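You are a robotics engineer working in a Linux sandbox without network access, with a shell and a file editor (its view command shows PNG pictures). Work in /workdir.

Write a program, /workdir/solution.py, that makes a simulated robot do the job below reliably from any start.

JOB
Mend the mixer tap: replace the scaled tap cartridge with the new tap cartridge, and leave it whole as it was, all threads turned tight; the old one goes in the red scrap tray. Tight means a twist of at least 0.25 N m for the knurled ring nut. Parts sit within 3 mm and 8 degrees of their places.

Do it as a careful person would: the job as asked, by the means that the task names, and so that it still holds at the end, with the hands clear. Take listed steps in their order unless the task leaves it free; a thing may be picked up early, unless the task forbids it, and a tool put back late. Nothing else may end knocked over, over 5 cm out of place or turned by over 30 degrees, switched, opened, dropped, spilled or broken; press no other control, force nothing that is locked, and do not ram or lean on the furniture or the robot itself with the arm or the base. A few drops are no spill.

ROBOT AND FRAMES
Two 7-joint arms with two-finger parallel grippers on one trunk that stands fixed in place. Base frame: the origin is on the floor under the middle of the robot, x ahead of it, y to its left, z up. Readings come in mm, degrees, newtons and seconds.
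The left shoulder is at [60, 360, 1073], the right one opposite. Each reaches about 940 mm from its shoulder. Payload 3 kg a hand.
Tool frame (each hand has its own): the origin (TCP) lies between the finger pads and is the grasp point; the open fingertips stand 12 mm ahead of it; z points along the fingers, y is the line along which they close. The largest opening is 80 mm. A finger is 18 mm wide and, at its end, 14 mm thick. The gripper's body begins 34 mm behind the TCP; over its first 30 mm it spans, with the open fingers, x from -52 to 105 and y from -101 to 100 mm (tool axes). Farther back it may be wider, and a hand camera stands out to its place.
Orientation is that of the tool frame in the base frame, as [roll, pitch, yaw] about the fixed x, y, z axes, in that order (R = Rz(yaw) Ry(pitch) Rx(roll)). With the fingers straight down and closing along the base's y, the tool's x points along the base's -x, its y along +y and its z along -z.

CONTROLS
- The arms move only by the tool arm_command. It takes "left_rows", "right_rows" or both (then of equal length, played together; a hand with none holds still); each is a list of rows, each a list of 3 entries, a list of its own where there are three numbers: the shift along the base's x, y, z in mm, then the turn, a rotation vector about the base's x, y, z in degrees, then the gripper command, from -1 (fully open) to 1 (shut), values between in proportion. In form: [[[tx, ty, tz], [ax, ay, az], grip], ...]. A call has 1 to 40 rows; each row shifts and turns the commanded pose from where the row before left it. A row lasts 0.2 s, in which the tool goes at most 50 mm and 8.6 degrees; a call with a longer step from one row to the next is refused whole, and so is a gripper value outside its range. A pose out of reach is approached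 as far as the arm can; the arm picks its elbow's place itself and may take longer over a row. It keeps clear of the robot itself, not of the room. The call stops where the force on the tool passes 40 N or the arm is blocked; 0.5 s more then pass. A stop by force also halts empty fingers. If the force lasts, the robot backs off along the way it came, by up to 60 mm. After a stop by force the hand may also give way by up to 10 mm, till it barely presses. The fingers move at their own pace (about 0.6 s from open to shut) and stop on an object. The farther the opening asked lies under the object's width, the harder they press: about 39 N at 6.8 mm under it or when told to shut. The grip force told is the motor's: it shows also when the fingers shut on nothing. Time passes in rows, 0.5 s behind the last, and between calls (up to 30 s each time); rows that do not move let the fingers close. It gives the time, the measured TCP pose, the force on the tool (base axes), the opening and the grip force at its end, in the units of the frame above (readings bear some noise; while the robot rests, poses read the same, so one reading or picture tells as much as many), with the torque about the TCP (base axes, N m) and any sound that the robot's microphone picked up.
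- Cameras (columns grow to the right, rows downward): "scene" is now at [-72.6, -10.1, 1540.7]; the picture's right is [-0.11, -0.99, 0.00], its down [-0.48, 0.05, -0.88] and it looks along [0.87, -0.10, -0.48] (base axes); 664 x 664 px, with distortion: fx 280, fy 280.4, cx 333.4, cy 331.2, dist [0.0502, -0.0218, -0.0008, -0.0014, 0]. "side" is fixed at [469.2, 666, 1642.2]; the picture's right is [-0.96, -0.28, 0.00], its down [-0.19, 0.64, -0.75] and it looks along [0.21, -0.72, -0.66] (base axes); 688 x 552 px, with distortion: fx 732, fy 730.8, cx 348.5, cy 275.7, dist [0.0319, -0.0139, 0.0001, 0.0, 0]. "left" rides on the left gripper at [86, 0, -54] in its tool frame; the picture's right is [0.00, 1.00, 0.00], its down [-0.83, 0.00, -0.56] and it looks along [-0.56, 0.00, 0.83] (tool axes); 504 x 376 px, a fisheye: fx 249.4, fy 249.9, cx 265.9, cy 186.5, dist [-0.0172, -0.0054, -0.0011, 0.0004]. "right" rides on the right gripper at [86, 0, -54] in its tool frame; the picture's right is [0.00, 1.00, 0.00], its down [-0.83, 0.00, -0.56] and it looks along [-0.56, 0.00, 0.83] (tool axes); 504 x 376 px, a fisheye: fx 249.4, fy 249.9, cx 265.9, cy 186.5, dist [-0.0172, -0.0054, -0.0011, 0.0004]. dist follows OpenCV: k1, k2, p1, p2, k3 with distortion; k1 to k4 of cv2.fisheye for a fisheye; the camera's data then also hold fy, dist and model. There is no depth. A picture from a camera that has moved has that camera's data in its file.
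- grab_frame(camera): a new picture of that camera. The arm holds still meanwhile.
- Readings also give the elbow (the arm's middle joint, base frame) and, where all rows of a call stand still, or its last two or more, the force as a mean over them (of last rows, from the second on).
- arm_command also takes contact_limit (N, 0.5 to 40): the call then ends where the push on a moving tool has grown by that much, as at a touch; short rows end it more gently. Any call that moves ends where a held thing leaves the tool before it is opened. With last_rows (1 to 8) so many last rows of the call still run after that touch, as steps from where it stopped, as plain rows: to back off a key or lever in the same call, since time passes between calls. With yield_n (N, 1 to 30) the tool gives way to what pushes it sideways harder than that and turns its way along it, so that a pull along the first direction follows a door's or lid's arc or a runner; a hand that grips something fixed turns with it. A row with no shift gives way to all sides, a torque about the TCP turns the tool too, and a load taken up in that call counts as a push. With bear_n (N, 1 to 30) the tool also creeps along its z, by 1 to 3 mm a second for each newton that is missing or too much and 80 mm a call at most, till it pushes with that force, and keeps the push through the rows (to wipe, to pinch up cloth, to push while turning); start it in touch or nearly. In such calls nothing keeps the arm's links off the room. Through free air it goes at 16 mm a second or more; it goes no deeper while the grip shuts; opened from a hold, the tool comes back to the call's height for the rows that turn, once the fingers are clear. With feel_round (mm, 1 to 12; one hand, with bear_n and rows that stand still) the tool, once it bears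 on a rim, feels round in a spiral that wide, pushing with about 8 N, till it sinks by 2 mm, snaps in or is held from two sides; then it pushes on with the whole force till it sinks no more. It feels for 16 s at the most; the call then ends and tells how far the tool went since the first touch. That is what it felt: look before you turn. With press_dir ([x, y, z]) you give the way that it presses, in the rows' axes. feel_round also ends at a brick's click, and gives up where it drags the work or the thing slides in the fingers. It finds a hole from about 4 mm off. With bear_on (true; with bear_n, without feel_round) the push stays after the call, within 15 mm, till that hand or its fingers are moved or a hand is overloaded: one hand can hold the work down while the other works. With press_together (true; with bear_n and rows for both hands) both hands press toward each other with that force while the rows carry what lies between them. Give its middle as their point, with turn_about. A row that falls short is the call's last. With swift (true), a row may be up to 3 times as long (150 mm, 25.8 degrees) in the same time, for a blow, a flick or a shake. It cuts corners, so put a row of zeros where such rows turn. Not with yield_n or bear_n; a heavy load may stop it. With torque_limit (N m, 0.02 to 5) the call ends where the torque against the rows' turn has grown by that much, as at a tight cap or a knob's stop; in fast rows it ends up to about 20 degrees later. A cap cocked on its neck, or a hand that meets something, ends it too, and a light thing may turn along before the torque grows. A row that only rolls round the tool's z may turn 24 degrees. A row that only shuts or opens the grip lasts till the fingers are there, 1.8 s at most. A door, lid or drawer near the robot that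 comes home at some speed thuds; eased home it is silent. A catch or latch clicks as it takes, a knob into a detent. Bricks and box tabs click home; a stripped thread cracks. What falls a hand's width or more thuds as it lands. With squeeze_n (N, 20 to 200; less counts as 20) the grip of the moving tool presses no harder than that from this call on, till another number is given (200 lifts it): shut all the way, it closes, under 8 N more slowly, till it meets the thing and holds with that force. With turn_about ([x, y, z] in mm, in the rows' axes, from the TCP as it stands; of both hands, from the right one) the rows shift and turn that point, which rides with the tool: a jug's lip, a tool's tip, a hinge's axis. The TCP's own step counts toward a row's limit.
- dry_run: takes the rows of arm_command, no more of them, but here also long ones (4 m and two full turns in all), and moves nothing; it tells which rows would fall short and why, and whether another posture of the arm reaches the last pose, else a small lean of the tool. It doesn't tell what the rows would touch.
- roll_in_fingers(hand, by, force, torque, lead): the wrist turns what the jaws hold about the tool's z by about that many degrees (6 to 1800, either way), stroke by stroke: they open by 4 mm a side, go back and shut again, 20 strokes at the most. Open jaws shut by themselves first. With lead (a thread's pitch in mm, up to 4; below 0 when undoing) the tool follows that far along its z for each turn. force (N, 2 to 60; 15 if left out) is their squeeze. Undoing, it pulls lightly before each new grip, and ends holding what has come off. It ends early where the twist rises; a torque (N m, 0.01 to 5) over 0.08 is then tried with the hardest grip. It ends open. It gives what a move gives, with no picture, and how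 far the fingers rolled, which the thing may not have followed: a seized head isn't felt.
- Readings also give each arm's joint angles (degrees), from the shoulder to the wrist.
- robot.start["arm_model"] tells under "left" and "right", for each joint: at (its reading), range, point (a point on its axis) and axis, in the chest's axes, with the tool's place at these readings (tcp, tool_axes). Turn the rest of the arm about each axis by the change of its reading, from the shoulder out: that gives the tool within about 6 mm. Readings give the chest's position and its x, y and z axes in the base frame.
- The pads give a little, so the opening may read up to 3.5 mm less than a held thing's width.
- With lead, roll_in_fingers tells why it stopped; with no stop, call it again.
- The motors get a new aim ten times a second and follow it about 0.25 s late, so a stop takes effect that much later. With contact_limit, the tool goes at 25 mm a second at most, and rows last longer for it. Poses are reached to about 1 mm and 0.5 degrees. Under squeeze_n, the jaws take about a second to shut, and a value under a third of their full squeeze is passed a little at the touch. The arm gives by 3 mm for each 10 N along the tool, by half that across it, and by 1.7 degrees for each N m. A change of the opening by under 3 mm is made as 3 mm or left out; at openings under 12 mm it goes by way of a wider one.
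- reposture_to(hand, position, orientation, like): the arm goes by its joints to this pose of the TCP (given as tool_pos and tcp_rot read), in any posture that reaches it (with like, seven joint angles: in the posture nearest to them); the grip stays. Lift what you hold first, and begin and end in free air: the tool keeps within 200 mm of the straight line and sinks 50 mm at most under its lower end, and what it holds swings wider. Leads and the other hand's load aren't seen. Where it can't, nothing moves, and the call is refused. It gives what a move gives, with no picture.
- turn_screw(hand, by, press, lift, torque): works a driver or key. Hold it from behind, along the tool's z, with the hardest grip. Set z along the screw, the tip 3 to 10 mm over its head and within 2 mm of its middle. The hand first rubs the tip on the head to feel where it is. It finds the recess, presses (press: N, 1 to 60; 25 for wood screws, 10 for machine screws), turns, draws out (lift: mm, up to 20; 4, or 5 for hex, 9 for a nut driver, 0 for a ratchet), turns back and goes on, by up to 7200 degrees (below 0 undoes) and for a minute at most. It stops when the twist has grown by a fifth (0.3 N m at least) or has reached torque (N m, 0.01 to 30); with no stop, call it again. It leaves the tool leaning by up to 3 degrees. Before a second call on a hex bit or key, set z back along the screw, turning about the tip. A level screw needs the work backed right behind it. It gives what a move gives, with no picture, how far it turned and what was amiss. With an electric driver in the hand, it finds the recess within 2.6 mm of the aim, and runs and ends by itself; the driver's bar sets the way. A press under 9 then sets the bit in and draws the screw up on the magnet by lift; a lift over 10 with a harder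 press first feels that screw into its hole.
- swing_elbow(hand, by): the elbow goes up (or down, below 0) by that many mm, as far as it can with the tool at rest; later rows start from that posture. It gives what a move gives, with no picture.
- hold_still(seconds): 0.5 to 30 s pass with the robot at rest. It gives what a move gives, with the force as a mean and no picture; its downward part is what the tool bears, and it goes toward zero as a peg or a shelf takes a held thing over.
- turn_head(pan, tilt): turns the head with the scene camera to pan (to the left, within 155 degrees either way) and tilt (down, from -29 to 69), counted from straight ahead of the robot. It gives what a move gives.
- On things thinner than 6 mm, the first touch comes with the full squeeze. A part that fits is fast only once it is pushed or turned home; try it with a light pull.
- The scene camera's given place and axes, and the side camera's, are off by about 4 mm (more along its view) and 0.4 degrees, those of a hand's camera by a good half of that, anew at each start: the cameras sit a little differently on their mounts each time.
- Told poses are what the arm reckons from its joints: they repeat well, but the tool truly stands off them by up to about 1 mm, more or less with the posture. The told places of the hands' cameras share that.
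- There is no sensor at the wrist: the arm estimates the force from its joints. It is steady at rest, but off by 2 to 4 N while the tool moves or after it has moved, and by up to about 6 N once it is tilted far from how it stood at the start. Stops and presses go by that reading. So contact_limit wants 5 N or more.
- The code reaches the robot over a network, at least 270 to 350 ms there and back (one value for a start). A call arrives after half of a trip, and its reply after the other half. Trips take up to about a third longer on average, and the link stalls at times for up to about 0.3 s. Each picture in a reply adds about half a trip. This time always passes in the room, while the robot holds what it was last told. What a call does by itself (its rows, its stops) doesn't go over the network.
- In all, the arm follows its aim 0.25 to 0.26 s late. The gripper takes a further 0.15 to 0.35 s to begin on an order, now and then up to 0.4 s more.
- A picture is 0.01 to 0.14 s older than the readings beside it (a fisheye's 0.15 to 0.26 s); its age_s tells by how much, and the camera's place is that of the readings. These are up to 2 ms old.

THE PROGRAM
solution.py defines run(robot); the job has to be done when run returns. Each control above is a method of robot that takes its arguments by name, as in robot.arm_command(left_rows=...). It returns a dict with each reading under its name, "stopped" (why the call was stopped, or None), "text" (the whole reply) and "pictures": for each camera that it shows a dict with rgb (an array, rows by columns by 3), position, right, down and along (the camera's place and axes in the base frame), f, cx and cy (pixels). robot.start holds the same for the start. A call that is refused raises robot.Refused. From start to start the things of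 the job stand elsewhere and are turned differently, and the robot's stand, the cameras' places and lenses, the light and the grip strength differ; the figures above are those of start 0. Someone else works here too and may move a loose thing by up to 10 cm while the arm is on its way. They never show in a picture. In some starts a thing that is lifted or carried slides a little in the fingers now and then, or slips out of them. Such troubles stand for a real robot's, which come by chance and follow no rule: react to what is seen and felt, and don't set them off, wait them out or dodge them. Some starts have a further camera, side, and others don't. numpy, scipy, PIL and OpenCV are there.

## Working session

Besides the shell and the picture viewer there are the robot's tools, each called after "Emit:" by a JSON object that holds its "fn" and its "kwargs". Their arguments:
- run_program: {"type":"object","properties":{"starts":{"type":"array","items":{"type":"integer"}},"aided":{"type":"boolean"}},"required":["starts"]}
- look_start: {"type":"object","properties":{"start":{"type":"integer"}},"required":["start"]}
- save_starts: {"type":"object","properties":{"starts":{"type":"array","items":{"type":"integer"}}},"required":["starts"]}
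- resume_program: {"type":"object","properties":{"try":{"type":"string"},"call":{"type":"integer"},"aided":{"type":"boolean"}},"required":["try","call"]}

Start 0 reads:
t: 0.0
left_tool_pos: [489.1, 269.4, 1356.2]
left_tcp_rot: [180.0, 0.0, 179.9]
left_force: [0.0, 0.1, -0.2]
left_ft_torque: [-0.03, 0.0, 0.0]
left_opening: 80.1
left_finger_force: 0.1
left_joint angles: [5.9, -15.9, 4.7, 93.3, 1.3, 102.5, 10.6]
left_elbow: [51.9, 354.2, 1398.9]
right_tool_pos: [471.8, -113.8, 1358.6]
right_tcp_rot: [-180.0, 0.0, 179.9]
right_force: [0.0, -0.1, 0.0]
right_ft_torque: [0.0, -0.01, -0.01]
right_opening: 80.1
right_finger_force: 0.1
right_joint angles: [24.1, -8.2, 6.0, 84.9, 0.9, 103.3, 30.2]
right_elbow: [90.1, -337.0, 1397.0]
chest position: [0.0, -0.0, 1072.9]
chest axes: [[1.0, -0.0004, 0.0], [0.0004, 1.0, 0.0], [0.0, 0.0, 1.0]]
head pan, tilt: [-6.3, 28.9]
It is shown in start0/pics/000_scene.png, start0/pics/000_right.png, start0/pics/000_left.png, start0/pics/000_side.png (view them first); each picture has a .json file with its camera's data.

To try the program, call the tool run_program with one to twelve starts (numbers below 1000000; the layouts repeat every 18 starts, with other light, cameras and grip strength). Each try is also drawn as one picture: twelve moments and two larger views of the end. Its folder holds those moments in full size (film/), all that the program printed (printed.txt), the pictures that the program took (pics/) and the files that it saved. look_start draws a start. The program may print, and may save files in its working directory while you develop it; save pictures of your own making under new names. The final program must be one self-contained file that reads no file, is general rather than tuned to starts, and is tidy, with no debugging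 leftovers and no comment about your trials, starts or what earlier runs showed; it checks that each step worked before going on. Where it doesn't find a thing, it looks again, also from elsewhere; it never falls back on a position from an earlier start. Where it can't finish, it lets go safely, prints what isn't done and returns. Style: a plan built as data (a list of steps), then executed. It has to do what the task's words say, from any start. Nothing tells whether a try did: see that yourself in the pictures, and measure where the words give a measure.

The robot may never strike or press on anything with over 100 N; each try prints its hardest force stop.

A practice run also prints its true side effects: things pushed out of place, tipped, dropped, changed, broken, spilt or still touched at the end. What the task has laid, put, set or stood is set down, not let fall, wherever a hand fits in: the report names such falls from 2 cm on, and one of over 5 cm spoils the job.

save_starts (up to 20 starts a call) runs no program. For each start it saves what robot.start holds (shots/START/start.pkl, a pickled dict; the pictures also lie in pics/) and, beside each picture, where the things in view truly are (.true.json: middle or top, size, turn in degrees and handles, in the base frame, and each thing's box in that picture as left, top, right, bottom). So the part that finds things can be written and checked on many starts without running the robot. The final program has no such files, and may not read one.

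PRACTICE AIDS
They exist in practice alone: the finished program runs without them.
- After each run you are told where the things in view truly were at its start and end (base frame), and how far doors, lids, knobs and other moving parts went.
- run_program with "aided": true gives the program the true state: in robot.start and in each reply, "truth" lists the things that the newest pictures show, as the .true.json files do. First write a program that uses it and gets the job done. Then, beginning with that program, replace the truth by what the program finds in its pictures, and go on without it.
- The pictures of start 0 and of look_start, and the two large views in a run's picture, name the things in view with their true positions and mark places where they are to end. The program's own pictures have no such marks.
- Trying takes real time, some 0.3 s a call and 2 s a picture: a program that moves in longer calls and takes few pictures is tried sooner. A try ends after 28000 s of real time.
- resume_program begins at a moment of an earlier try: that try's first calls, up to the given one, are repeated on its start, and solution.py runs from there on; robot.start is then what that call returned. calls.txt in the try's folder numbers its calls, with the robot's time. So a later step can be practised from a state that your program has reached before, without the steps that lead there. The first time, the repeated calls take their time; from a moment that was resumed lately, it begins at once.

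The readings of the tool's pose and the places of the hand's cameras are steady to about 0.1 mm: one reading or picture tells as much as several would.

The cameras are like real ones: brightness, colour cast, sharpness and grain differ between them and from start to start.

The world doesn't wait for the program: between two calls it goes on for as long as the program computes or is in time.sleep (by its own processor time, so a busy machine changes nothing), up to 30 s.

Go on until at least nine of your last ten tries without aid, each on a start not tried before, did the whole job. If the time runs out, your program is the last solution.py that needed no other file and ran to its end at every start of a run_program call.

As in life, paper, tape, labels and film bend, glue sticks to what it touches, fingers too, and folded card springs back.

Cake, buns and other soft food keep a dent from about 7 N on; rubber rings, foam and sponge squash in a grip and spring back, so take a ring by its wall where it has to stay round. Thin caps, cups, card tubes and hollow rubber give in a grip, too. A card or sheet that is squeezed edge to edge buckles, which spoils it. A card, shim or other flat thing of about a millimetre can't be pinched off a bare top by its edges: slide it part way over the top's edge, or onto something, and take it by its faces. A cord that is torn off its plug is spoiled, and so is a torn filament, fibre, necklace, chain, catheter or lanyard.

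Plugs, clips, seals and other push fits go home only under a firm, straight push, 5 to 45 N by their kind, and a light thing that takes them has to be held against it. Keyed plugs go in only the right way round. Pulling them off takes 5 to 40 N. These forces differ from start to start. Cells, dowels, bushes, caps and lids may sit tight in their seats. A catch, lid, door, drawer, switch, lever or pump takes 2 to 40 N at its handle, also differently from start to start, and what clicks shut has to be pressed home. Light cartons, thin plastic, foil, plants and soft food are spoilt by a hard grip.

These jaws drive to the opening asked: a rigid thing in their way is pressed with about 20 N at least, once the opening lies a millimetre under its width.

```bash
cd /workdir; ls -laR . | head -60; cat start0/pics/*.json; python3 -c "import cv2, scipy, numpy; print(cv2.__version__, scipy.__version__, numpy.__version__)"; nproc; free -g
```

```text
.:
total 16
drwxr-xr-x  4 agent agent 4096 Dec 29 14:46 .
drwxr-xr-x 22 root  root  4096 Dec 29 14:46 ..
drwxr-xr-x  2 agent agent 4096 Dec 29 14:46 pics
drwxr-xr-x  3 agent agent 4096 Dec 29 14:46 start0

./pics:
total 8
drwxr-xr-x 2 agent agent 4096 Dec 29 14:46 .
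drwxr-xr-x 4 agent agent 4096 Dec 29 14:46 ..

./start0:
total 12
drwxr-xr-x 3 agent agent 4096 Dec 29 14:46 .
drwxr-xr-x 4 agent agent 4096 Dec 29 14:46 ..
drwxr-xr-x 2 agent agent 4096 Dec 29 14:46 pics

./start0/pics:
total 1592
drwxr-xr-x 2 agent agent   4096 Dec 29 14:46 .
drwxr-xr-x 3 agent agent   4096 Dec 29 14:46 ..
-rw-r--r-- 1 agent agent    272 Jan  1  1970 000_left.json
-rw-r--r-- 1 agent agent 244788 Jan  1  1970 000_left.png
-rw-r--r-- 1 agent agent    271 Jan  1  1970 000_right.json
-rw-r--r-- 1 agent agent 233020 Jan  1  1970 000_right.png
-rw-r--r-- 1 agent agent    277 Jan  1  1970 000_scene.json
-rw-r--r-- 1 agent agent 561239 Jan  1  1970 000_scene.png
-rw-r--r-- 1 agent agent    272 Jan  1  1970 000_side.json
-rw-r--r-- 1 agent agent 558236 Jan  1  1970 000_side.png
{"position": [403.8, 269.1, 1410.9], "right": [0.0015, 1.0, 0.0001], "down": [0.8274, -0.0013, 0.5617], "along": [0.5617, -0.0009, -0.8274], "f": 249.4, "cx": 265.9, "cy": 186.5, "fy": 249.9, "dist": [-0.0172, -0.0054, -0.0011, 0.0004], "model": "fisheye", "age_s": 0.228}{"position": [384.6, -113.4, 1413.0], "right": [0.002, 1.0, 0.0002], "down": [0.8273, -0.0018, 0.5617], "along": [0.5617, -0.001, -0.8273], "f": 249.4, "cx": 265.9, "cy": 186.5, "fy": 249.9, "dist": [-0.0172, -0.0054, -0.0011, 0.0004], "model": "fisheye", "age_s": 0.237}{"position": [-72.6, -10.1, 1540.7], "right": [-0.1107, -0.9939, 0.0], "down": [-0.4807, 0.0536, -0.8753], "along": [0.8699, -0.0969, -0.4837], "f": 280.0, "cx": 333.4, "cy": 331.2, "fy": 280.4, "dist": [0.0502, -0.0218, -0.0008, -0.0014, 0], "model": "radial", "age_s": 0.041}{"position": [469.2, 666.0, 1642.2], "right": [-0.9596, -0.2815, 0.0], "down": [-0.1869, 0.6369, -0.7479], "along": [0.2105, -0.7177, -0.6638], "f": 732.0, "cx": 348.5, "cy": 275.7,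 "fy": 730.8, "dist": [0.0319, -0.0139, 0.0001, 0.0, 0], "model": "radial", "age_s": 0.024}4.12.0 1.16.1 2.3.5
2
               total        used        free      shared  buff/cache   available
Mem:               3           0           3           0           0           3
Swap:              0           0           0
```

View /workdir/start0/pics/000_scene.png

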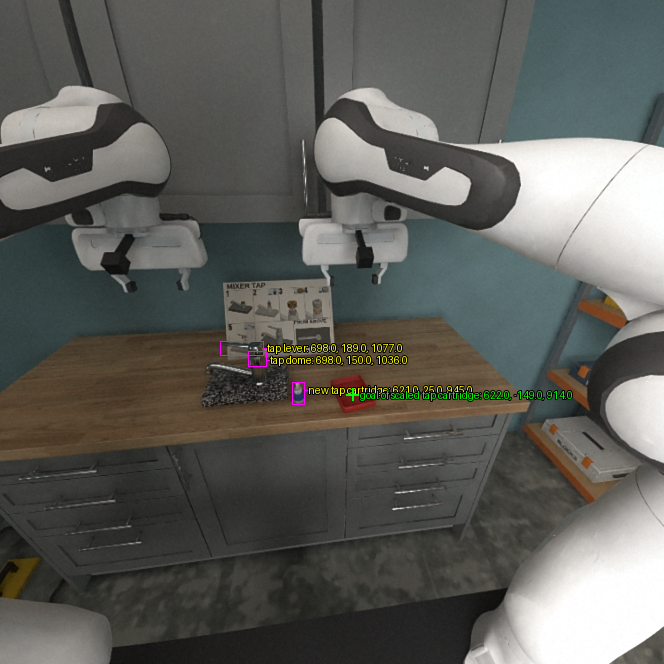

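View /workdir/start0/pics/000_right.png

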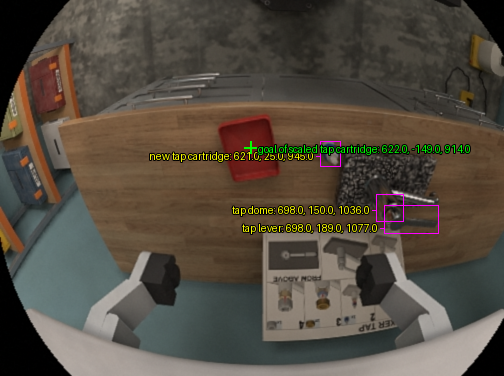

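View /workdir/start0/pics/000_left.png

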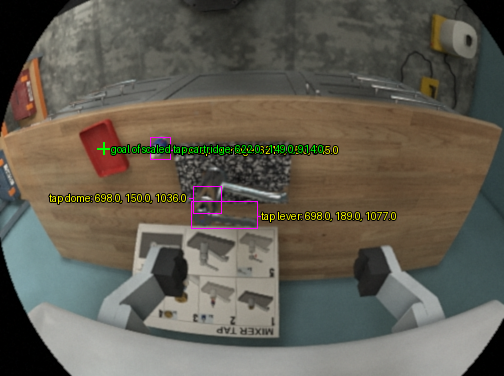

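View /workdir/start0/pics/000_side.png

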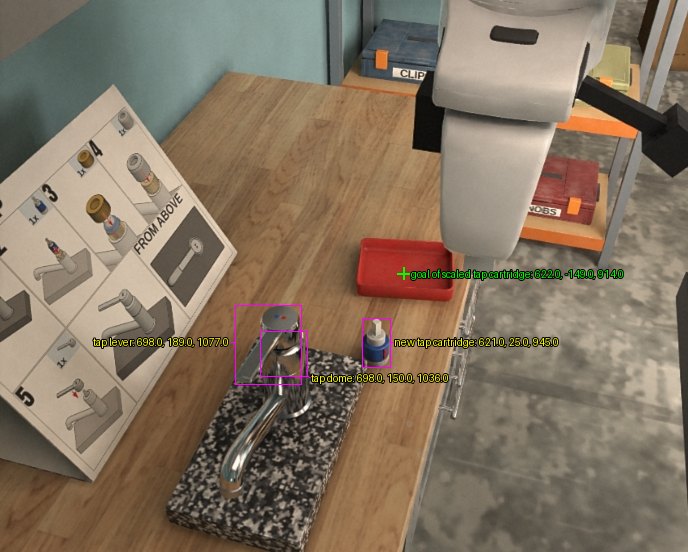

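Emit:
{"fn": "save_starts", "kwargs": {"starts": [0,1,2,3,4,5,6,7,8,9,10,11,12,13,14,15,16,17]}}

```text
shots/0: start.pkl, pics/000_scene.true.json, pics/000_right.true.json, pics/000_left.true.json, pics/000_side.true.json
shots/1: start.pkl, pics/000_scene.true.json, pics/000_right.true.json, pics/000_left.true.json, pics/000_side.true.json
shots/2: start.pkl, pics/000_scene.true.json, pics/000_right.true.json, pics/000_left.true.json, pics/000_side.true.json
shots/3: start.pkl, pics/000_scene.true.json, pics/000_right.true.json, pics/000_left.true.json, pics/000_side.true.json
shots/4: start.pkl, pics/000_scene.true.json, pics/000_right.true.json, pics/000_left.true.json, pics/000_side.true.json
shots/5: start.pkl, pics/000_scene.true.json, pics/000_right.true.json, pics/000_left.true.json, pics/000_side.true.json
shots/6: start.pkl, pics/000_scene.true.json, pics/000_right.true.json, pics/000_left.true.json, pics/000_side.true.json
shots/7: start.pkl, pics/000_scene.true.json, pics/000_right.true.json, pics/000_left.true.json, pics/000_side.true.json
shots/8: start.pkl, pics/000_scene.true.json, pics/000_right.true.json, pics/000_left.true.json, pics/000_side.true.json
shots/9: start.pkl, pics/000_scene.true.json, pics/000_right.true.json, pics/000_left.true.json, pics/000_side.true.json
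shots/10: start.pkl, pics/000_scene.true.json, pics/000_right.true.json, pics/000_left.true.json, pics/000_side.true.json
shots/11: start.pkl, pics/000_scene.true.json, pics/000_right.true.json, pics/000_left.true.json, pics/000_side.true.json
shots/12: start.pkl, pics/000_scene.true.json, pics/000_right.true.json, pics/000_left.true.json, pics/000_side.true.json
shots/13: start.pkl, pics/000_scene.true.json, pics/000_right.true.json, pics/000_left.true.json, pics/000_side.true.json
shots/14: start.pkl, pics/000_scene.true.json, pics/000_right.true.json, pics/000_left.true.json, pics/000_side.true.json
shots/15: start.pkl, pics/000_scene.true.json, pics/000_right.true.json, pics/000_left.true.json, pics/000_side.true.json
shots/16: start.pkl, pics/000_scene.true.json, pics/000_right.true.json, pics/000_left.true.json, pics/000_side.true.json
shots/17: start.pkl, pics/000_scene.true.json, pics/000_right.true.json, pics/000_left.true.json, pics/000_side.true.json
```

```bash
cd /workdir; ls -R shots/0; cat shots/0/pics/*.true.json; python3 -c "
import pickle
s=pickle.load(open('shots/0/start.pkl','rb'))
for k,v in s.items():
    if k=='pictures':
        for c,p in v.items(): print(c,{a:(b.shape if hasattr(b,'shape') else b) for a,b in p.items()})
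    else: print(k,v)
"
```

```text
shots/0:
pics
start.pkl

shots/0/pics:
000_left.json
000_left.png
000_left.true.json
000_right.json
000_right.png
000_right.true.json
000_scene.json
000_scene.png
000_scene.true.json
000_side.json
000_side.png
000_side.true.json
{"time_s": 0.0, "things": [{"name": "new tap cartridge", "centre": [621.0, 25.0, 945.0], "size": [35.0, 37.0, 70.0], "yaw": -126.0, "tilt": 0, "foot_top_z": [910.0, 980.0], "box": [150, 137, 170, 159]}, {"name": "tap dome", "centre": [698.0, 150.0, 1036.0], "size": [52.0, 52.0, 34.0], "yaw": -90.0, "tilt": 0, "foot_top_z": [1019.0, 1053.0], "box": [193, 186, 221, 213]}, {"name": "tap lever", "centre": [698.0, 189.0, 1077.0], "size": [122.0, 43.0, 40.0], "yaw": -90.0, "tilt": 0, "foot_top_z": [1057.0, 1098.0], "box": [191, 201, 257, 228]}, {"name": "tray", "top": [622.0, -149.0, 914.0], "size": [104.0, 134.0], "yaw": -79.0}]}{"time_s": 0.0, "things": [{"name": "new tap cartridge", "centre": [621.0, 25.0, 945.0], "size": [35.0, 37.0, 70.0], "yaw": -126.0, "tilt": 0, "foot_top_z": [910.0, 980.0], "box": [320, 141, 340, 166]}, {"name": "tap dome", "centre": [698.0, 150.0, 1036.0], "size": [52.0, 52.0, 34.0], "yaw": -90.0, "tilt": 0, "foot_top_z": [1019.0, 1053.0], "box": [376, 194, 403, 221]}, {"name": "tap lever", "centre": [698.0, 189.0, 1077.0], "size": [122.0, 43.0, 40.0], "yaw": -90.0, "tilt": 0, "foot_top_z": [1057.0, 1098.0], "box": [384, 205, 438, 233]}, {"name": "tray", "top": [622.0, -149.0, 914.0], "size": [104.0, 134.0], "yaw": -79.0}]}{"time_s": 0.0, "things": [{"name": "new tap cartridge", "centre": [621.0, 25.0, 945.0], "size": [35.0, 37.0, 70.0], "yaw": -126.0, "tilt": 0, "foot_top_z": [910.0, 980.0], "box": [292, 382, 304, 404]}, {"name": "tap dome", "centre": [698.0, 150.0, 1036.0], "size": [52.0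, 52.0, 34.0], "yaw": -90.0, "tilt": 0, "foot_top_z": [1019.0, 1053.0], "box": [248, 351, 266, 366]}, {"name": "tap lever", "centre": [698.0, 189.0, 1077.0], "size": [122.0, 43.0, 40.0], "yaw": -90.0, "tilt": 0, "foot_top_z": [1057.0, 1098.0], "box": [220, 341, 263, 355]}, {"name": "tray", "top": [622.0, -149.0, 914.0], "size": [104.0, 134.0], "yaw": -79.0}]}{"time_s": 0.0, "things": [{"name": "new tap cartridge", "centre": [621.0, 25.0, 945.0], "size": [35.0, 37.0, 70.0], "yaw": -126.0, "tilt": 0, "foot_top_z": [910.0, 980.0], "box": [362, 318, 390, 367]}, {"name": "tap dome", "centre": [698.0, 150.0, 1036.0], "size": [52.0, 52.0, 34.0], "yaw": -90.0, "tilt": 0, "foot_top_z": [1019.0, 1053.0], "box": [260, 331, 307, 376]}, {"name": "tap lever", "centre": [698.0, 189.0, 1077.0], "size": [122.0, 43.0, 40.0], "yaw": -90.0, "tilt": 0, "foot_top_z": [1057.0, 1098.0], "box": [235, 305, 301, 384]}, {"name": "tray", "top": [622.0, -149.0, 914.0], "size": [104.0, 134.0], "yaw": -79.0}]}stopped None
text t: 0.0
left_tool_pos: [489.1, 269.4, 1356.2]
left_tcp_rot: [180.0, 0.0, 179.9]
left_force: [0.0, 0.1, -0.2]
left_ft_torque: [-0.03, 0.0, 0.0]
left_opening: 80.1
left_finger_force: 0.1
left_joint angles: [5.9, -15.9, 4.7, 93.3, 1.3, 102.5, 10.6]
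left_elbow: [51.9, 354.2, 1398.9]
right_tool_pos: [471.8, -113.8, 1358.6]
right_tcp_rot: [-180.0, 0.0, 179.9]
right_force: [0.0, -0.1, 0.0]
right_ft_torque: [0.0, -0.01, -0.01]
right_opening: 80.1
right_finger_force: 0.1
right_joint angles: [24.1, -8.2, 6.0, 84.9, 0.9, 103.3, 30.2]
right_elbow: [90.1, -337.0, 1397.0]
chest position: [0.0, -0.0, 1072.9]
chest axes: [[1.0, -0.0004, 0.0], [0.0004, 1.0, 0.0], [0.0, 0.0, 1.0]]
head pan, tilt: [-6.3, 28.9]
t 0.0
left_tool_pos [489.1, 269.4, 1356.2]
left_tcp_rot [180.0, 0.0, 179.9]
left_force [0.0, 0.1, -0.2]
left_ft_torque [-0.03, 0.0, 0.0]
left_opening 80.1
left_finger_force 0.1
left_joint angles [5.9, -15.9, 4.7, 93.3, 1.3, 102.5, 10.6]
left_elbow [51.9, 354.2, 1398.9]
right_tool_pos [471.8, -113.8, 1358.6]
right_tcp_rot [-180.0, 0.0, 179.9]
right_force [0.0, -0.1, 0.0]
right_ft_torque [0.0, -0.01, -0.01]
right_opening 80.1
right_finger_force 0.1
right_joint angles [24.1, -8.2, 6.0, 84.9, 0.9, 103.3, 30.2]
right_elbow [90.1, -337.0, 1397.0]
chest position [0.0, -0.0, 1072.9]
chest axes [[1.0, -0.0004, 0.0], [0.0004, 1.0, 0.0], [0.0, 0.0, 1.0]]
head pan, tilt [-6.3, 28.9]
scene {'position': (3,), 'right': (3,), 'down': (3,), 'along': (3,), 'f': 280.0, 'cx': 333.4, 'cy': 331.2, 'fy': 280.4, 'dist': (5,), 'model': 'radial', 'age_s': 0.041, 'rgb': (664, 664, 3)}
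right {'position': (3,), 'right': (3,), 'down': (3,), 'along': (3,), 'f': 249.4, 'cx': 265.9, 'cy': 186.5, 'fy': 249.9, 'dist': (4,), 'model': 'fisheye', 'age_s': 0.237, 'rgb': (376, 504, 3)}
left {'position': (3,), 'right': (3,), 'down': (3,), 'along': (3,), 'f': 249.4, 'cx': 265.9, 'cy': 186.5, 'fy': 249.9, 'dist': (4,), 'model': 'fisheye', 'age_s': 0.228, 'rgb': (376, 504, 3)}
side {'position': (3,), 'right': (3,), 'down': (3,), 'along': (3,), 'f': 732.0, 'cx': 348.5, 'cy': 275.7, 'fy': 730.8, 'dist': (5,), 'model': 'radial', 'age_s': 0.024, 'rgb': (552, 688, 3)}
arm_model {'left': {'at': [5.86, -15.86, 4.73, 93.29, 1.34, 102.52, 10.65], 'range': [[-164.0, 164.0], [-99.0, 99.0], [-164.0, 164.0], [6.0, 174.0], [-164.0, 164.0], [-33.0, 179.0], [-209.0, 119.0]], 'point': [[60.0, 360.0, 0.0], [60.0, 360.0, 0.0], [-25.9, 368.8, 304.0], [52.1, 354.0, 326.4], [402.5, 285.8, 490.2], [402.5, 285.8, 490.2], [489.0, 269.4, 383.2]], 'axis': [[0.0, 0.0, -1.0], [0.1021, 0.9948, 0.0], [0.2719, -0.0279, -0.9619], [0.1807, 0.9833, 0.0226], [-0.9593, 0.1813, -0.2167], [0.1858, 0.9826, -0.0003], [0.0001, 0.0003, 1.0]], 'slides': [False, False, False, False, False, False, False], 'tcp': [488.9, 269.4, 283.2], 'tool_axes': [[-1.0, 0.001, 0.0001], [0.001, 1.0, -0.0003], [-0.0001, -0.0003, -1.0]]}, 'right': {'at': [24.06, -8.17, 5.97, 84.87, 0.87, 103.25, 30.23], 'range': [[-164.0, 164.0], [-99.0, 99.0], [-164.0, 164.0], [6.0, 174.0], [-164.0, 164.0], [-33.0, 179.0], [-209.0, 119.0]], 'point': [[60.0, -360.0, 0.0], [60.0, -360.0, 0.0], [19.0, -378.3, 312.8], [89.7, -337.4, 324.5], [395.8, -158.0, 492.8], [395.8, -158.0, 492.8], [471.9, -113.8, 385.8]], 'axis': [[0.0, 0.0, 1.0], [-0.4077, 0.9131, 0.0], [-0.1298, -0.0579, 0.9898], [-0.4994, 0.8662, -0.0148], [0.8416, 0.4891, 0.2292], [-0.5025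, 0.8646, -0.0001], [0.0, -0.0001, -1.0]], 'slides': [False, False, False, False, False, False, False], 'tcp': [471.9, -113.8, 285.8], 'tool_axes': [[-1.0, 0.0012, 0.0], [0.0012, 1.0, -0.0001], [0.0, -0.0001, -1.0]]}}
```

```bash
cd /workdir; cat > t_list.py <<'E'
import json,glob,pickle
for s in range(18):
    d={}
    for f in glob.glob(f'shots/{s}/pics/*.true.json'):
        for t in json.load(open(f))['things']:
            t.pop('box',None); d[t['name']]=t
    st=pickle.load(open(f'shots/{s}/start.pkl','rb'))
    print(s,list(st['pictures']),st['left_tool_pos'],st['right_tool_pos'],st['chest position'],st['head pan, tilt'])
    for k in sorted(d): print('    ',{a:b for a,b in d[k].items()})
E
python3 t_list.py
python3 -c "
import cv2,numpy as np
ims=[cv2.resize(cv2.imread(f'shots/{s}/pics/000_scene.png')[150:520,80:580],None,fx=1,fy=1) for s in range(18)]
for k in range(2):
  cv2.imwrite(f'm_scene{k}.png',np.vstack([np.hstack(ims[k*9+i*3:k*9+i*3+3]) for i in range(3)]))
"
```

```text
0 ['scene', 'right', 'left', 'side'] [489.1, 269.4, 1356.2] [471.8, -113.8, 1358.6] [0.0, -0.0, 1072.9] [-6.3, 28.9]
     {'name': 'new tap cartridge', 'centre': [621.0, 25.0, 945.0], 'size': [35.0, 37.0, 70.0], 'yaw': -126.0, 'tilt': 0, 'foot_top_z': [910.0, 980.0]}
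     {'name': 'tap dome', 'centre': [698.0, 150.0, 1036.0], 'size': [52.0, 52.0, 34.0], 'yaw': -90.0, 'tilt': 0, 'foot_top_z': [1019.0, 1053.0]}
     {'name': 'tap lever', 'centre': [698.0, 189.0, 1077.0], 'size': [122.0, 43.0, 40.0], 'yaw': -90.0, 'tilt': 0, 'foot_top_z': [1057.0, 1098.0]}
     {'name': 'tray', 'top': [622.0, -149.0, 914.0], 'size': [104.0, 134.0], 'yaw': -79.0}
1 ['scene', 'right', 'left', 'side'] [538.6, 357.2, 1278.2] [529.7, -148.0, 1339.1] [-0.1, 0.0, 1073.2] [-1.1, 31.5]
     {'name': 'new tap cartridge', 'centre': [727.0, 3.0, 945.0], 'size': [35.0, 37.0, 70.0], 'yaw': 156.0, 'tilt': 0, 'foot_top_z': [910.0, 980.0]}
     {'name': 'tap dome', 'centre': [748.0, 150.0, 1036.0], 'size': [52.0, 52.0, 34.0], 'yaw': -90.0, 'tilt': 0, 'foot_top_z': [1019.0, 1053.0]}
     {'name': 'tap lever', 'centre': [748.0, 189.0, 1077.0], 'size': [122.0, 43.0, 40.0], 'yaw': -90.0, 'tilt': 0, 'foot_top_z': [1057.0, 1098.0]}
     {'name': 'tray', 'top': [778.0, -201.0, 914.0], 'size': [104.0, 134.0], 'yaw': -125.0}
2 ['scene', 'right', 'left', 'side'] [350.5, 416.6, 1302.4] [483.8, 40.3, 1261.9] [-0.0, -0.1, 1073.0] [32.7, 37.9]
     {'name': 'new tap cartridge', 'centre': [486.0, 403.0, 945.0], 'size': [35.0, 37.0, 70.0], 'yaw': 83.0, 'tilt': 0, 'foot_top_z': [910.0, 980.0]}
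     {'name': 'tap dome', 'centre': [387.0, 529.0, 1036.0], 'size': [52.0, 52.0, 34.0], 'yaw': -45.0, 'tilt': 0, 'foot_top_z': [1019.0, 1053.0]}
     {'name': 'tap lever', 'centre': [359.0, 557.0, 1077.0], 'size': [122.0, 43.0, 40.0], 'yaw': -45.0, 'tilt': 0, 'foot_top_z': [1057.0, 1098.0]}
     {'name': 'tray', 'top': [638.0, 284.0, 914.0], 'size': [104.0, 134.0], 'yaw': -29.0}
3 ['scene', 'right', 'left', 'side'] [558.3, 222.3, 1318.1] [593.6, -218.5, 1268.2] [0.2, 0.1, 1073.0] [-0.1, 38.1]
     {'name': 'new tap cartridge', 'centre': [580.0, -25.0, 945.0], 'size': [35.0, 37.0, 70.0], 'yaw': -76.0, 'tilt': 0, 'foot_top_z': [910.0, 980.0]}
     {'name': 'red scrap tray', 'centre': [762.0, -166.0, 922.0], 'size': [110.0, 140.0, 25.0], 'yaw': -87.0, 'tilt': 0, 'foot_top_z': [910.0, 935.0]}
     {'name': 'tap dome', 'centre': [698.0, 100.0, 1036.0], 'size': [52.0, 52.0, 34.0], 'yaw': -90.0, 'tilt': 0, 'foot_top_z': [1019.0, 1053.0]}
     {'name': 'tap lever', 'centre': [698.0, 139.0, 1077.0], 'size': [122.0, 43.0, 40.0], 'yaw': -90.0, 'tilt': 0, 'foot_top_z': [1057.0, 1098.0]}
     {'name': 'tray', 'top': [762.0, -166.0, 914.0], 'size': [104.0, 134.0], 'yaw': -87.0}
4 ['scene', 'right', 'left', 'side'] [453.6, 171.6, 1348.7] [537.3, -192.4, 1268.9] [-0.0, 0.1, 1073.0] [-9.3, 33.9]
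     {'name': 'new tap cartridge', 'centre': [522.0, -117.0, 945.0], 'size': [35.0, 37.0, 70.0], 'yaw': -145.0, 'tilt': 0, 'foot_top_z': [910.0, 980.0]}
     {'name': 'red scrap tray', 'centre': [657.0, -194.0, 922.0], 'size': [110.0, 140.0, 25.0], 'yaw': -113.0, 'tilt': 0, 'foot_top_z': [910.0, 935.0]}
     {'name': 'tap dome', 'centre': [648.0, 50.0, 1036.0], 'size': [52.0, 52.0, 34.0], 'yaw': -90.0, 'tilt': 0, 'foot_top_z': [1019.0, 1053.0]}
     {'name': 'tap lever', 'centre': [648.0, 90.0, 1077.0], 'size': [122.0, 43.0, 40.0], 'yaw': -90.0, 'tilt': 0, 'foot_top_z': [1057.0, 1098.0]}
     {'name': 'tray', 'top': [657.0, -194.0, 914.0], 'size': [104.0, 134.0], 'yaw': -113.0}
5 ['scene', 'right', 'left', 'side'] [597.7, 206.5, 1274.5] [491.5, -191.0, 1305.0] [-0.1, 0.1, 1072.9] [-8.0, 36.2]
     {'name': 'new tap cartridge', 'centre': [728.0, -122.0, 945.0], 'size': [35.0, 37.0, 70.0], 'yaw': -166.0, 'tilt': 0, 'foot_top_z': [910.0, 980.0]}
     {'name': 'red scrap tray', 'centre': [679.0, -265.0, 922.0], 'size': [110.0, 140.0, 25.0], 'yaw': -90.0, 'tilt': 0, 'foot_top_z': [910.0, 935.0]}
     {'name': 'tap dome', 'centre': [648.0, 50.0, 1036.0], 'size': [52.0, 52.0, 34.0], 'yaw': -90.0, 'tilt': 0, 'foot_top_z': [1019.0, 1053.0]}
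     {'name': 'tap lever', 'centre': [648.0, 90.0, 1077.0], 'size': [122.0, 43.0, 40.0], 'yaw': -90.0, 'tilt': 0, 'foot_top_z': [1057.0, 1098.0]}
     {'name': 'tray', 'top': [679.0, -265.0, 914.0], 'size': [104.0, 134.0], 'yaw': -90.0}
6 ['scene', 'right', 'left', 'side'] [531.5, 261.8, 1289.4] [445.7, -191.7, 1360.6] [-0.1, 0.1, 1072.9] [6.2, 43.1]
     {'name': 'new tap cartridge', 'centre': [657.0, -48.0, 945.0], 'size': [35.0, 37.0, 70.0], 'yaw': -9.0, 'tilt': 0, 'foot_top_z': [910.0, 980.0]}
     {'name': 'tap dome', 'centre': [698.0, 100.0, 1036.0], 'size': [52.0, 52.0, 34.0], 'yaw': -90.0, 'tilt': 0, 'foot_top_z': [1019.0, 1053.0]}
     {'name': 'tap lever', 'centre': [698.0, 140.0, 1077.0], 'size': [122.0, 43.0, 40.0], 'yaw': -90.0, 'tilt': 0, 'foot_top_z': [1057.0, 1098.0]}
     {'name': 'tray', 'top': [808.0, -236.0, 914.0], 'size': [104.0, 134.0], 'yaw': -99.0}
7 ['scene', 'right', 'left', 'side'] [481.0, 258.3, 1266.8] [557.3, -168.8, 1301.2] [0.1, -0.1, 1072.9] [-1.8, 36.2]
     {'name': 'new tap cartridge', 'centre': [650.0, -46.0, 945.0], 'size': [35.0, 37.0, 70.0], 'yaw': 78.0, 'tilt': 0, 'foot_top_z': [910.0, 980.0]}
     {'name': 'red scrap tray', 'centre': [783.0, -155.0, 922.0], 'size': [110.0, 140.0, 25.0], 'yaw': -2.0, 'tilt': 0, 'foot_top_z': [910.0, 935.0]}
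     {'name': 'tap dome', 'centre': [698.0, 100.0, 1036.0], 'size': [52.0, 52.0, 34.0], 'yaw': -90.0, 'tilt': 0, 'foot_top_z': [1019.0, 1053.0]}
     {'name': 'tap lever', 'centre': [698.0, 139.0, 1077.0], 'size': [122.0, 43.0, 40.0], 'yaw': -90.0, 'tilt': 0, 'foot_top_z': [1057.0, 1098.0]}
     {'name': 'tray', 'top': [783.0, -155.0, 914.0], 'size': [104.0, 134.0], 'yaw': -2.0}
8 ['scene', 'right', 'left', 'side'] [444.0, 196.2, 1338.6] [556.9, -240.2, 1292.3] [0.1, 0.2, 1073.0] [-4.0, 33.8]
     {'name': 'new tap cartridge', 'centre': [729.0, -101.0, 945.0], 'size': [35.0, 37.0, 70.0], 'yaw': 99.0, 'tilt': 0, 'foot_top_z': [910.0, 980.0]}
     {'name': 'red scrap tray', 'centre': [778.0, -248.0, 922.0], 'size': [110.0, 140.0, 25.0], 'yaw': -122.0, 'tilt': 0, 'foot_top_z': [910.0, 935.0]}
     {'name': 'tap dome', 'centre': [698.0, 100.0, 1036.0], 'size': [52.0, 52.0, 34.0], 'yaw': -90.0, 'tilt': 0, 'foot_top_z': [1019.0, 1053.0]}
     {'name': 'tap lever', 'centre': [698.0, 139.0, 1077.0], 'size': [122.0, 43.0, 40.0], 'yaw': -90.0, 'tilt': 0, 'foot_top_z': [1057.0, 1098.0]}
     {'name': 'tray', 'top': [778.0, -248.0, 914.0], 'size': [104.0, 134.0], 'yaw': -122.0}
9 ['scene', 'right', 'left', 'side'] [420.4, 299.2, 1341.4] [464.6, -140.4, 1307.0] [0.0, -0.0, 1073.0] [0.0, 36.0]
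     {'name': 'new tap cartridge', 'centre': [650.0, 6.0, 945.0], 'size': [35.0, 37.0, 70.0], 'yaw': -117.0, 'tilt': 0, 'foot_top_z': [910.0, 980.0]}
     {'name': 'red scrap tray', 'centre': [637.0, -190.0, 922.0], 'size': [110.0, 140.0, 25.0], 'yaw': -5.0, 'tilt': 0, 'foot_top_z': [910.0, 935.0]}
     {'name': 'tap dome', 'centre': [648.0, 150.0, 1036.0], 'size': [52.0, 52.0, 34.0], 'yaw': -90.0, 'tilt': 0, 'foot_top_z': [1019.0, 1053.0]}
     {'name': 'tap lever', 'centre': [648.0, 190.0, 1077.0], 'size': [122.0, 43.0, 40.0], 'yaw': -90.0, 'tilt': 0, 'foot_top_z': [1057.0, 1098.0]}
     {'name': 'tray', 'top': [637.0, -190.0, 914.0], 'size': [104.0, 134.0], 'yaw': -5.0}
10 ['scene', 'right', 'left', 'side'] [489.1, 370.9, 1281.6] [477.0, -87.2, 1259.7] [0.1, -0.0, 1073.0] [11.4, 29.8]
     {'name': 'new tap cartridge', 'centre': [522.0, 143.0, 945.0], 'size': [35.0, 37.0, 70.0], 'yaw': 116.0, 'tilt': 0, 'foot_top_z': [910.0, 980.0]}
     {'name': 'red scrap tray', 'centre': [614.0, -97.0, 922.0], 'size': [110.0, 140.0, 25.0], 'yaw': 173.0, 'tilt': 0, 'foot_top_z': [910.0, 935.0]}
     {'name': 'tap dome', 'centre': [648.0, 150.0, 1036.0], 'size': [52.0, 52.0, 34.0], 'yaw': -90.0, 'tilt': 0, 'foot_top_z': [1019.0, 1053.0]}
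     {'name': 'tap lever', 'centre': [648.0, 189.0, 1077.0], 'size': [122.0, 43.0, 40.0], 'yaw': -90.0, 'tilt': 0, 'foot_top_z': [1057.0, 1098.0]}
     {'name': 'tray', 'top': [614.0, -97.0, 914.0], 'size': [104.0, 134.0], 'yaw': 173.0}
11 ['scene', 'right', 'left', 'side'] [544.3, 386.5, 1320.0] [468.9, -124.7, 1347.9] [-0.0, 0.1, 1073.0] [6.6, 35.3]
     {'name': 'new tap cartridge', 'centre': [554.0, 99.0, 945.0], 'size': [35.0, 37.0, 70.0], 'yaw': -66.0, 'tilt': 0, 'foot_top_z': [910.0, 980.0]}
     {'name': 'tap dome', 'centre': [648.0, 150.0, 1036.0], 'size': [52.0, 52.0, 34.0], 'yaw': -90.0, 'tilt': 0, 'foot_top_z': [1019.0, 1053.0]}
     {'name': 'tap lever', 'centre': [648.0, 190.0, 1077.0], 'size': [122.0, 43.0, 40.0], 'yaw': -90.0, 'tilt': 0, 'foot_top_z': [1057.0, 1098.0]}
     {'name': 'tray', 'top': [651.0, -52.0, 914.0], 'size': [104.0, 134.0], 'yaw': -86.0}
12 ['scene', 'right', 'left', 'side'] [530.5, 333.3, 1254.9] [467.8, -129.5, 1352.6] [0.0, -0.1, 1072.9] [3.2, 39.8]
     {'name': 'new tap cartridge', 'centre': [636.0, -75.0, 945.0], 'size': [35.0, 37.0, 70.0], 'yaw': 163.0, 'tilt': 0, 'foot_top_z': [910.0, 980.0]}
     {'name': 'tap dome', 'centre': [648.0, 100.0, 1036.0], 'size': [52.0, 52.0, 34.0], 'yaw': -90.0, 'tilt': 0, 'foot_top_z': [1019.0, 1053.0]}
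     {'name': 'tap lever', 'centre': [648.0, 139.0, 1077.0], 'size': [122.0, 43.0, 40.0], 'yaw': -90.0, 'tilt': 0, 'foot_top_z': [1057.0, 1098.0]}
     {'name': 'tray', 'top': [606.0, -201.0, 914.0], 'size': [104.0, 134.0], 'yaw': -71.0}
13 ['scene', 'right', 'left', 'side'] [499.2, 298.5, 1302.6] [477.4, -87.9, 1328.7] [-0.0, -0.1, 1073.2] [5.8, 24.8]
     {'name': 'new tap cartridge', 'centre': [685.0, 50.0, 945.0], 'size': [35.0, 37.0, 70.0], 'yaw': -33.0, 'tilt': 0, 'foot_top_z': [910.0, 980.0]}
     {'name': 'tap dome', 'centre': [748.0, 200.0, 1036.0], 'size': [52.0, 52.0, 34.0], 'yaw': -90.0, 'tilt': 0, 'foot_top_z': [1019.0, 1053.0]}
     {'name': 'tap lever', 'centre': [748.0, 240.0, 1077.0], 'size': [122.0, 43.0, 40.0], 'yaw': -90.0, 'tilt': 0, 'foot_top_z': [1057.0, 1098.0]}
     {'name': 'tray', 'top': [836.0, -123.0, 914.0], 'size': [104.0, 134.0], 'yaw': -76.0}
14 ['scene', 'right', 'left', 'side'] [607.3, 307.7, 1284.9] [527.3, -155.0, 1353.2] [-0.1, 0.1, 1073.1] [0.1, 37.0]
     {'name': 'new tap cartridge', 'centre': [630.0, -121.0, 945.0], 'size': [35.0, 37.0, 70.0], 'yaw': 48.0, 'tilt': 0, 'foot_top_z': [910.0, 980.0]}
     {'name': 'tap dome', 'centre': [648.0, 100.0, 1036.0], 'size': [52.0, 52.0, 34.0], 'yaw': -90.0, 'tilt': 0, 'foot_top_z': [1019.0, 1053.0]}
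     {'name': 'tap lever', 'centre': [648.0, 139.0, 1077.0], 'size': [122.0, 43.0, 40.0], 'yaw': -90.0, 'tilt': 0, 'foot_top_z': [1057.0, 1098.0]}
     {'name': 'tray', 'top': [684.0, -265.0, 914.0], 'size': [104.0, 134.0], 'yaw': -108.0}
15 ['scene', 'right', 'left', 'side'] [509.6, 362.4, 1310.5] [514.0, -139.2, 1289.2] [0.0, 0.0, 1073.0] [9.5, 36.9]
     {'name': 'new tap cartridge', 'centre': [587.0, 27.0, 945.0], 'size': [35.0, 37.0, 70.0], 'yaw': -55.0, 'tilt': 0, 'foot_top_z': [910.0, 980.0]}
     {'name': 'red scrap tray', 'centre': [729.0, -13.0, 922.0], 'size': [110.0, 140.0, 25.0], 'yaw': -67.0, 'tilt': 0, 'foot_top_z': [910.0, 935.0]}
     {'name': 'tap dome', 'centre': [698.0, 200.0, 1036.0], 'size': [52.0, 52.0, 34.0], 'yaw': -90.0, 'tilt': 0, 'foot_top_z': [1019.0, 1053.0]}
     {'name': 'tap lever', 'centre': [698.0, 239.0, 1077.0], 'size': [122.0, 43.0, 40.0], 'yaw': -90.0, 'tilt': 0, 'foot_top_z': [1057.0, 1098.0]}
     {'name': 'tray', 'top': [729.0, -13.0, 914.0], 'size': [104.0, 134.0], 'yaw': -67.0}
16 ['scene', 'right', 'left', 'side'] [556.9, 380.8, 1324.9] [465.3, -137.6, 1360.6] [-0.0, -0.1, 1073.1] [7.9, 31.5]
     {'name': 'new tap cartridge', 'centre': [782.0, 35.0, 945.0], 'size': [35.0, 37.0, 70.0], 'yaw': 82.0, 'tilt': 0, 'foot_top_z': [910.0, 980.0]}
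     {'name': 'tap dome', 'centre': [748.0, 200.0, 1036.0], 'size': [52.0, 52.0, 34.0], 'yaw': -90.0, 'tilt': 0, 'foot_top_z': [1019.0, 1053.0]}
     {'name': 'tap lever', 'centre': [748.0, 240.0, 1077.0], 'size': [122.0, 43.0, 40.0], 'yaw': -90.0, 'tilt': 0, 'foot_top_z': [1057.0, 1098.0]}
     {'name': 'tray', 'top': [780.0, -152.0, 914.0], 'size': [104.0, 134.0], 'yaw': -100.0}
17 ['scene', 'right', 'left', 'side'] [469.6, 367.6, 1359.1] [548.4, -137.0, 1315.3] [-0.0, -0.1, 1072.9] [-7.7, 29.7]
     {'name': 'new tap cartridge', 'centre': [790.0, 185.0, 945.0], 'size': [35.0, 37.0, 70.0], 'yaw': -56.0, 'tilt': 0, 'foot_top_z': [910.0, 980.0]}
     {'name': 'red scrap tray', 'centre': [679.0, -119.0, 922.0], 'size': [110.0, 140.0, 25.0], 'yaw': 19.0, 'tilt': 0, 'foot_top_z': [910.0, 935.0]}
     {'name': 'tap dome', 'centre': [698.0, 150.0, 1036.0], 'size': [52.0, 52.0, 34.0], 'yaw': -90.0, 'tilt': 0, 'foot_top_z': [1019.0, 1053.0]}
     {'name': 'tap lever', 'centre': [698.0, 190.0, 1077.0], 'size': [122.0, 43.0, 40.0], 'yaw': -90.0, 'tilt': 0, 'foot_top_z': [1057.0, 1098.0]}
     {'name': 'tray', 'top': [679.0, -119.0, 914.0], 'size': [104.0, 134.0], 'yaw': 19.0}
```

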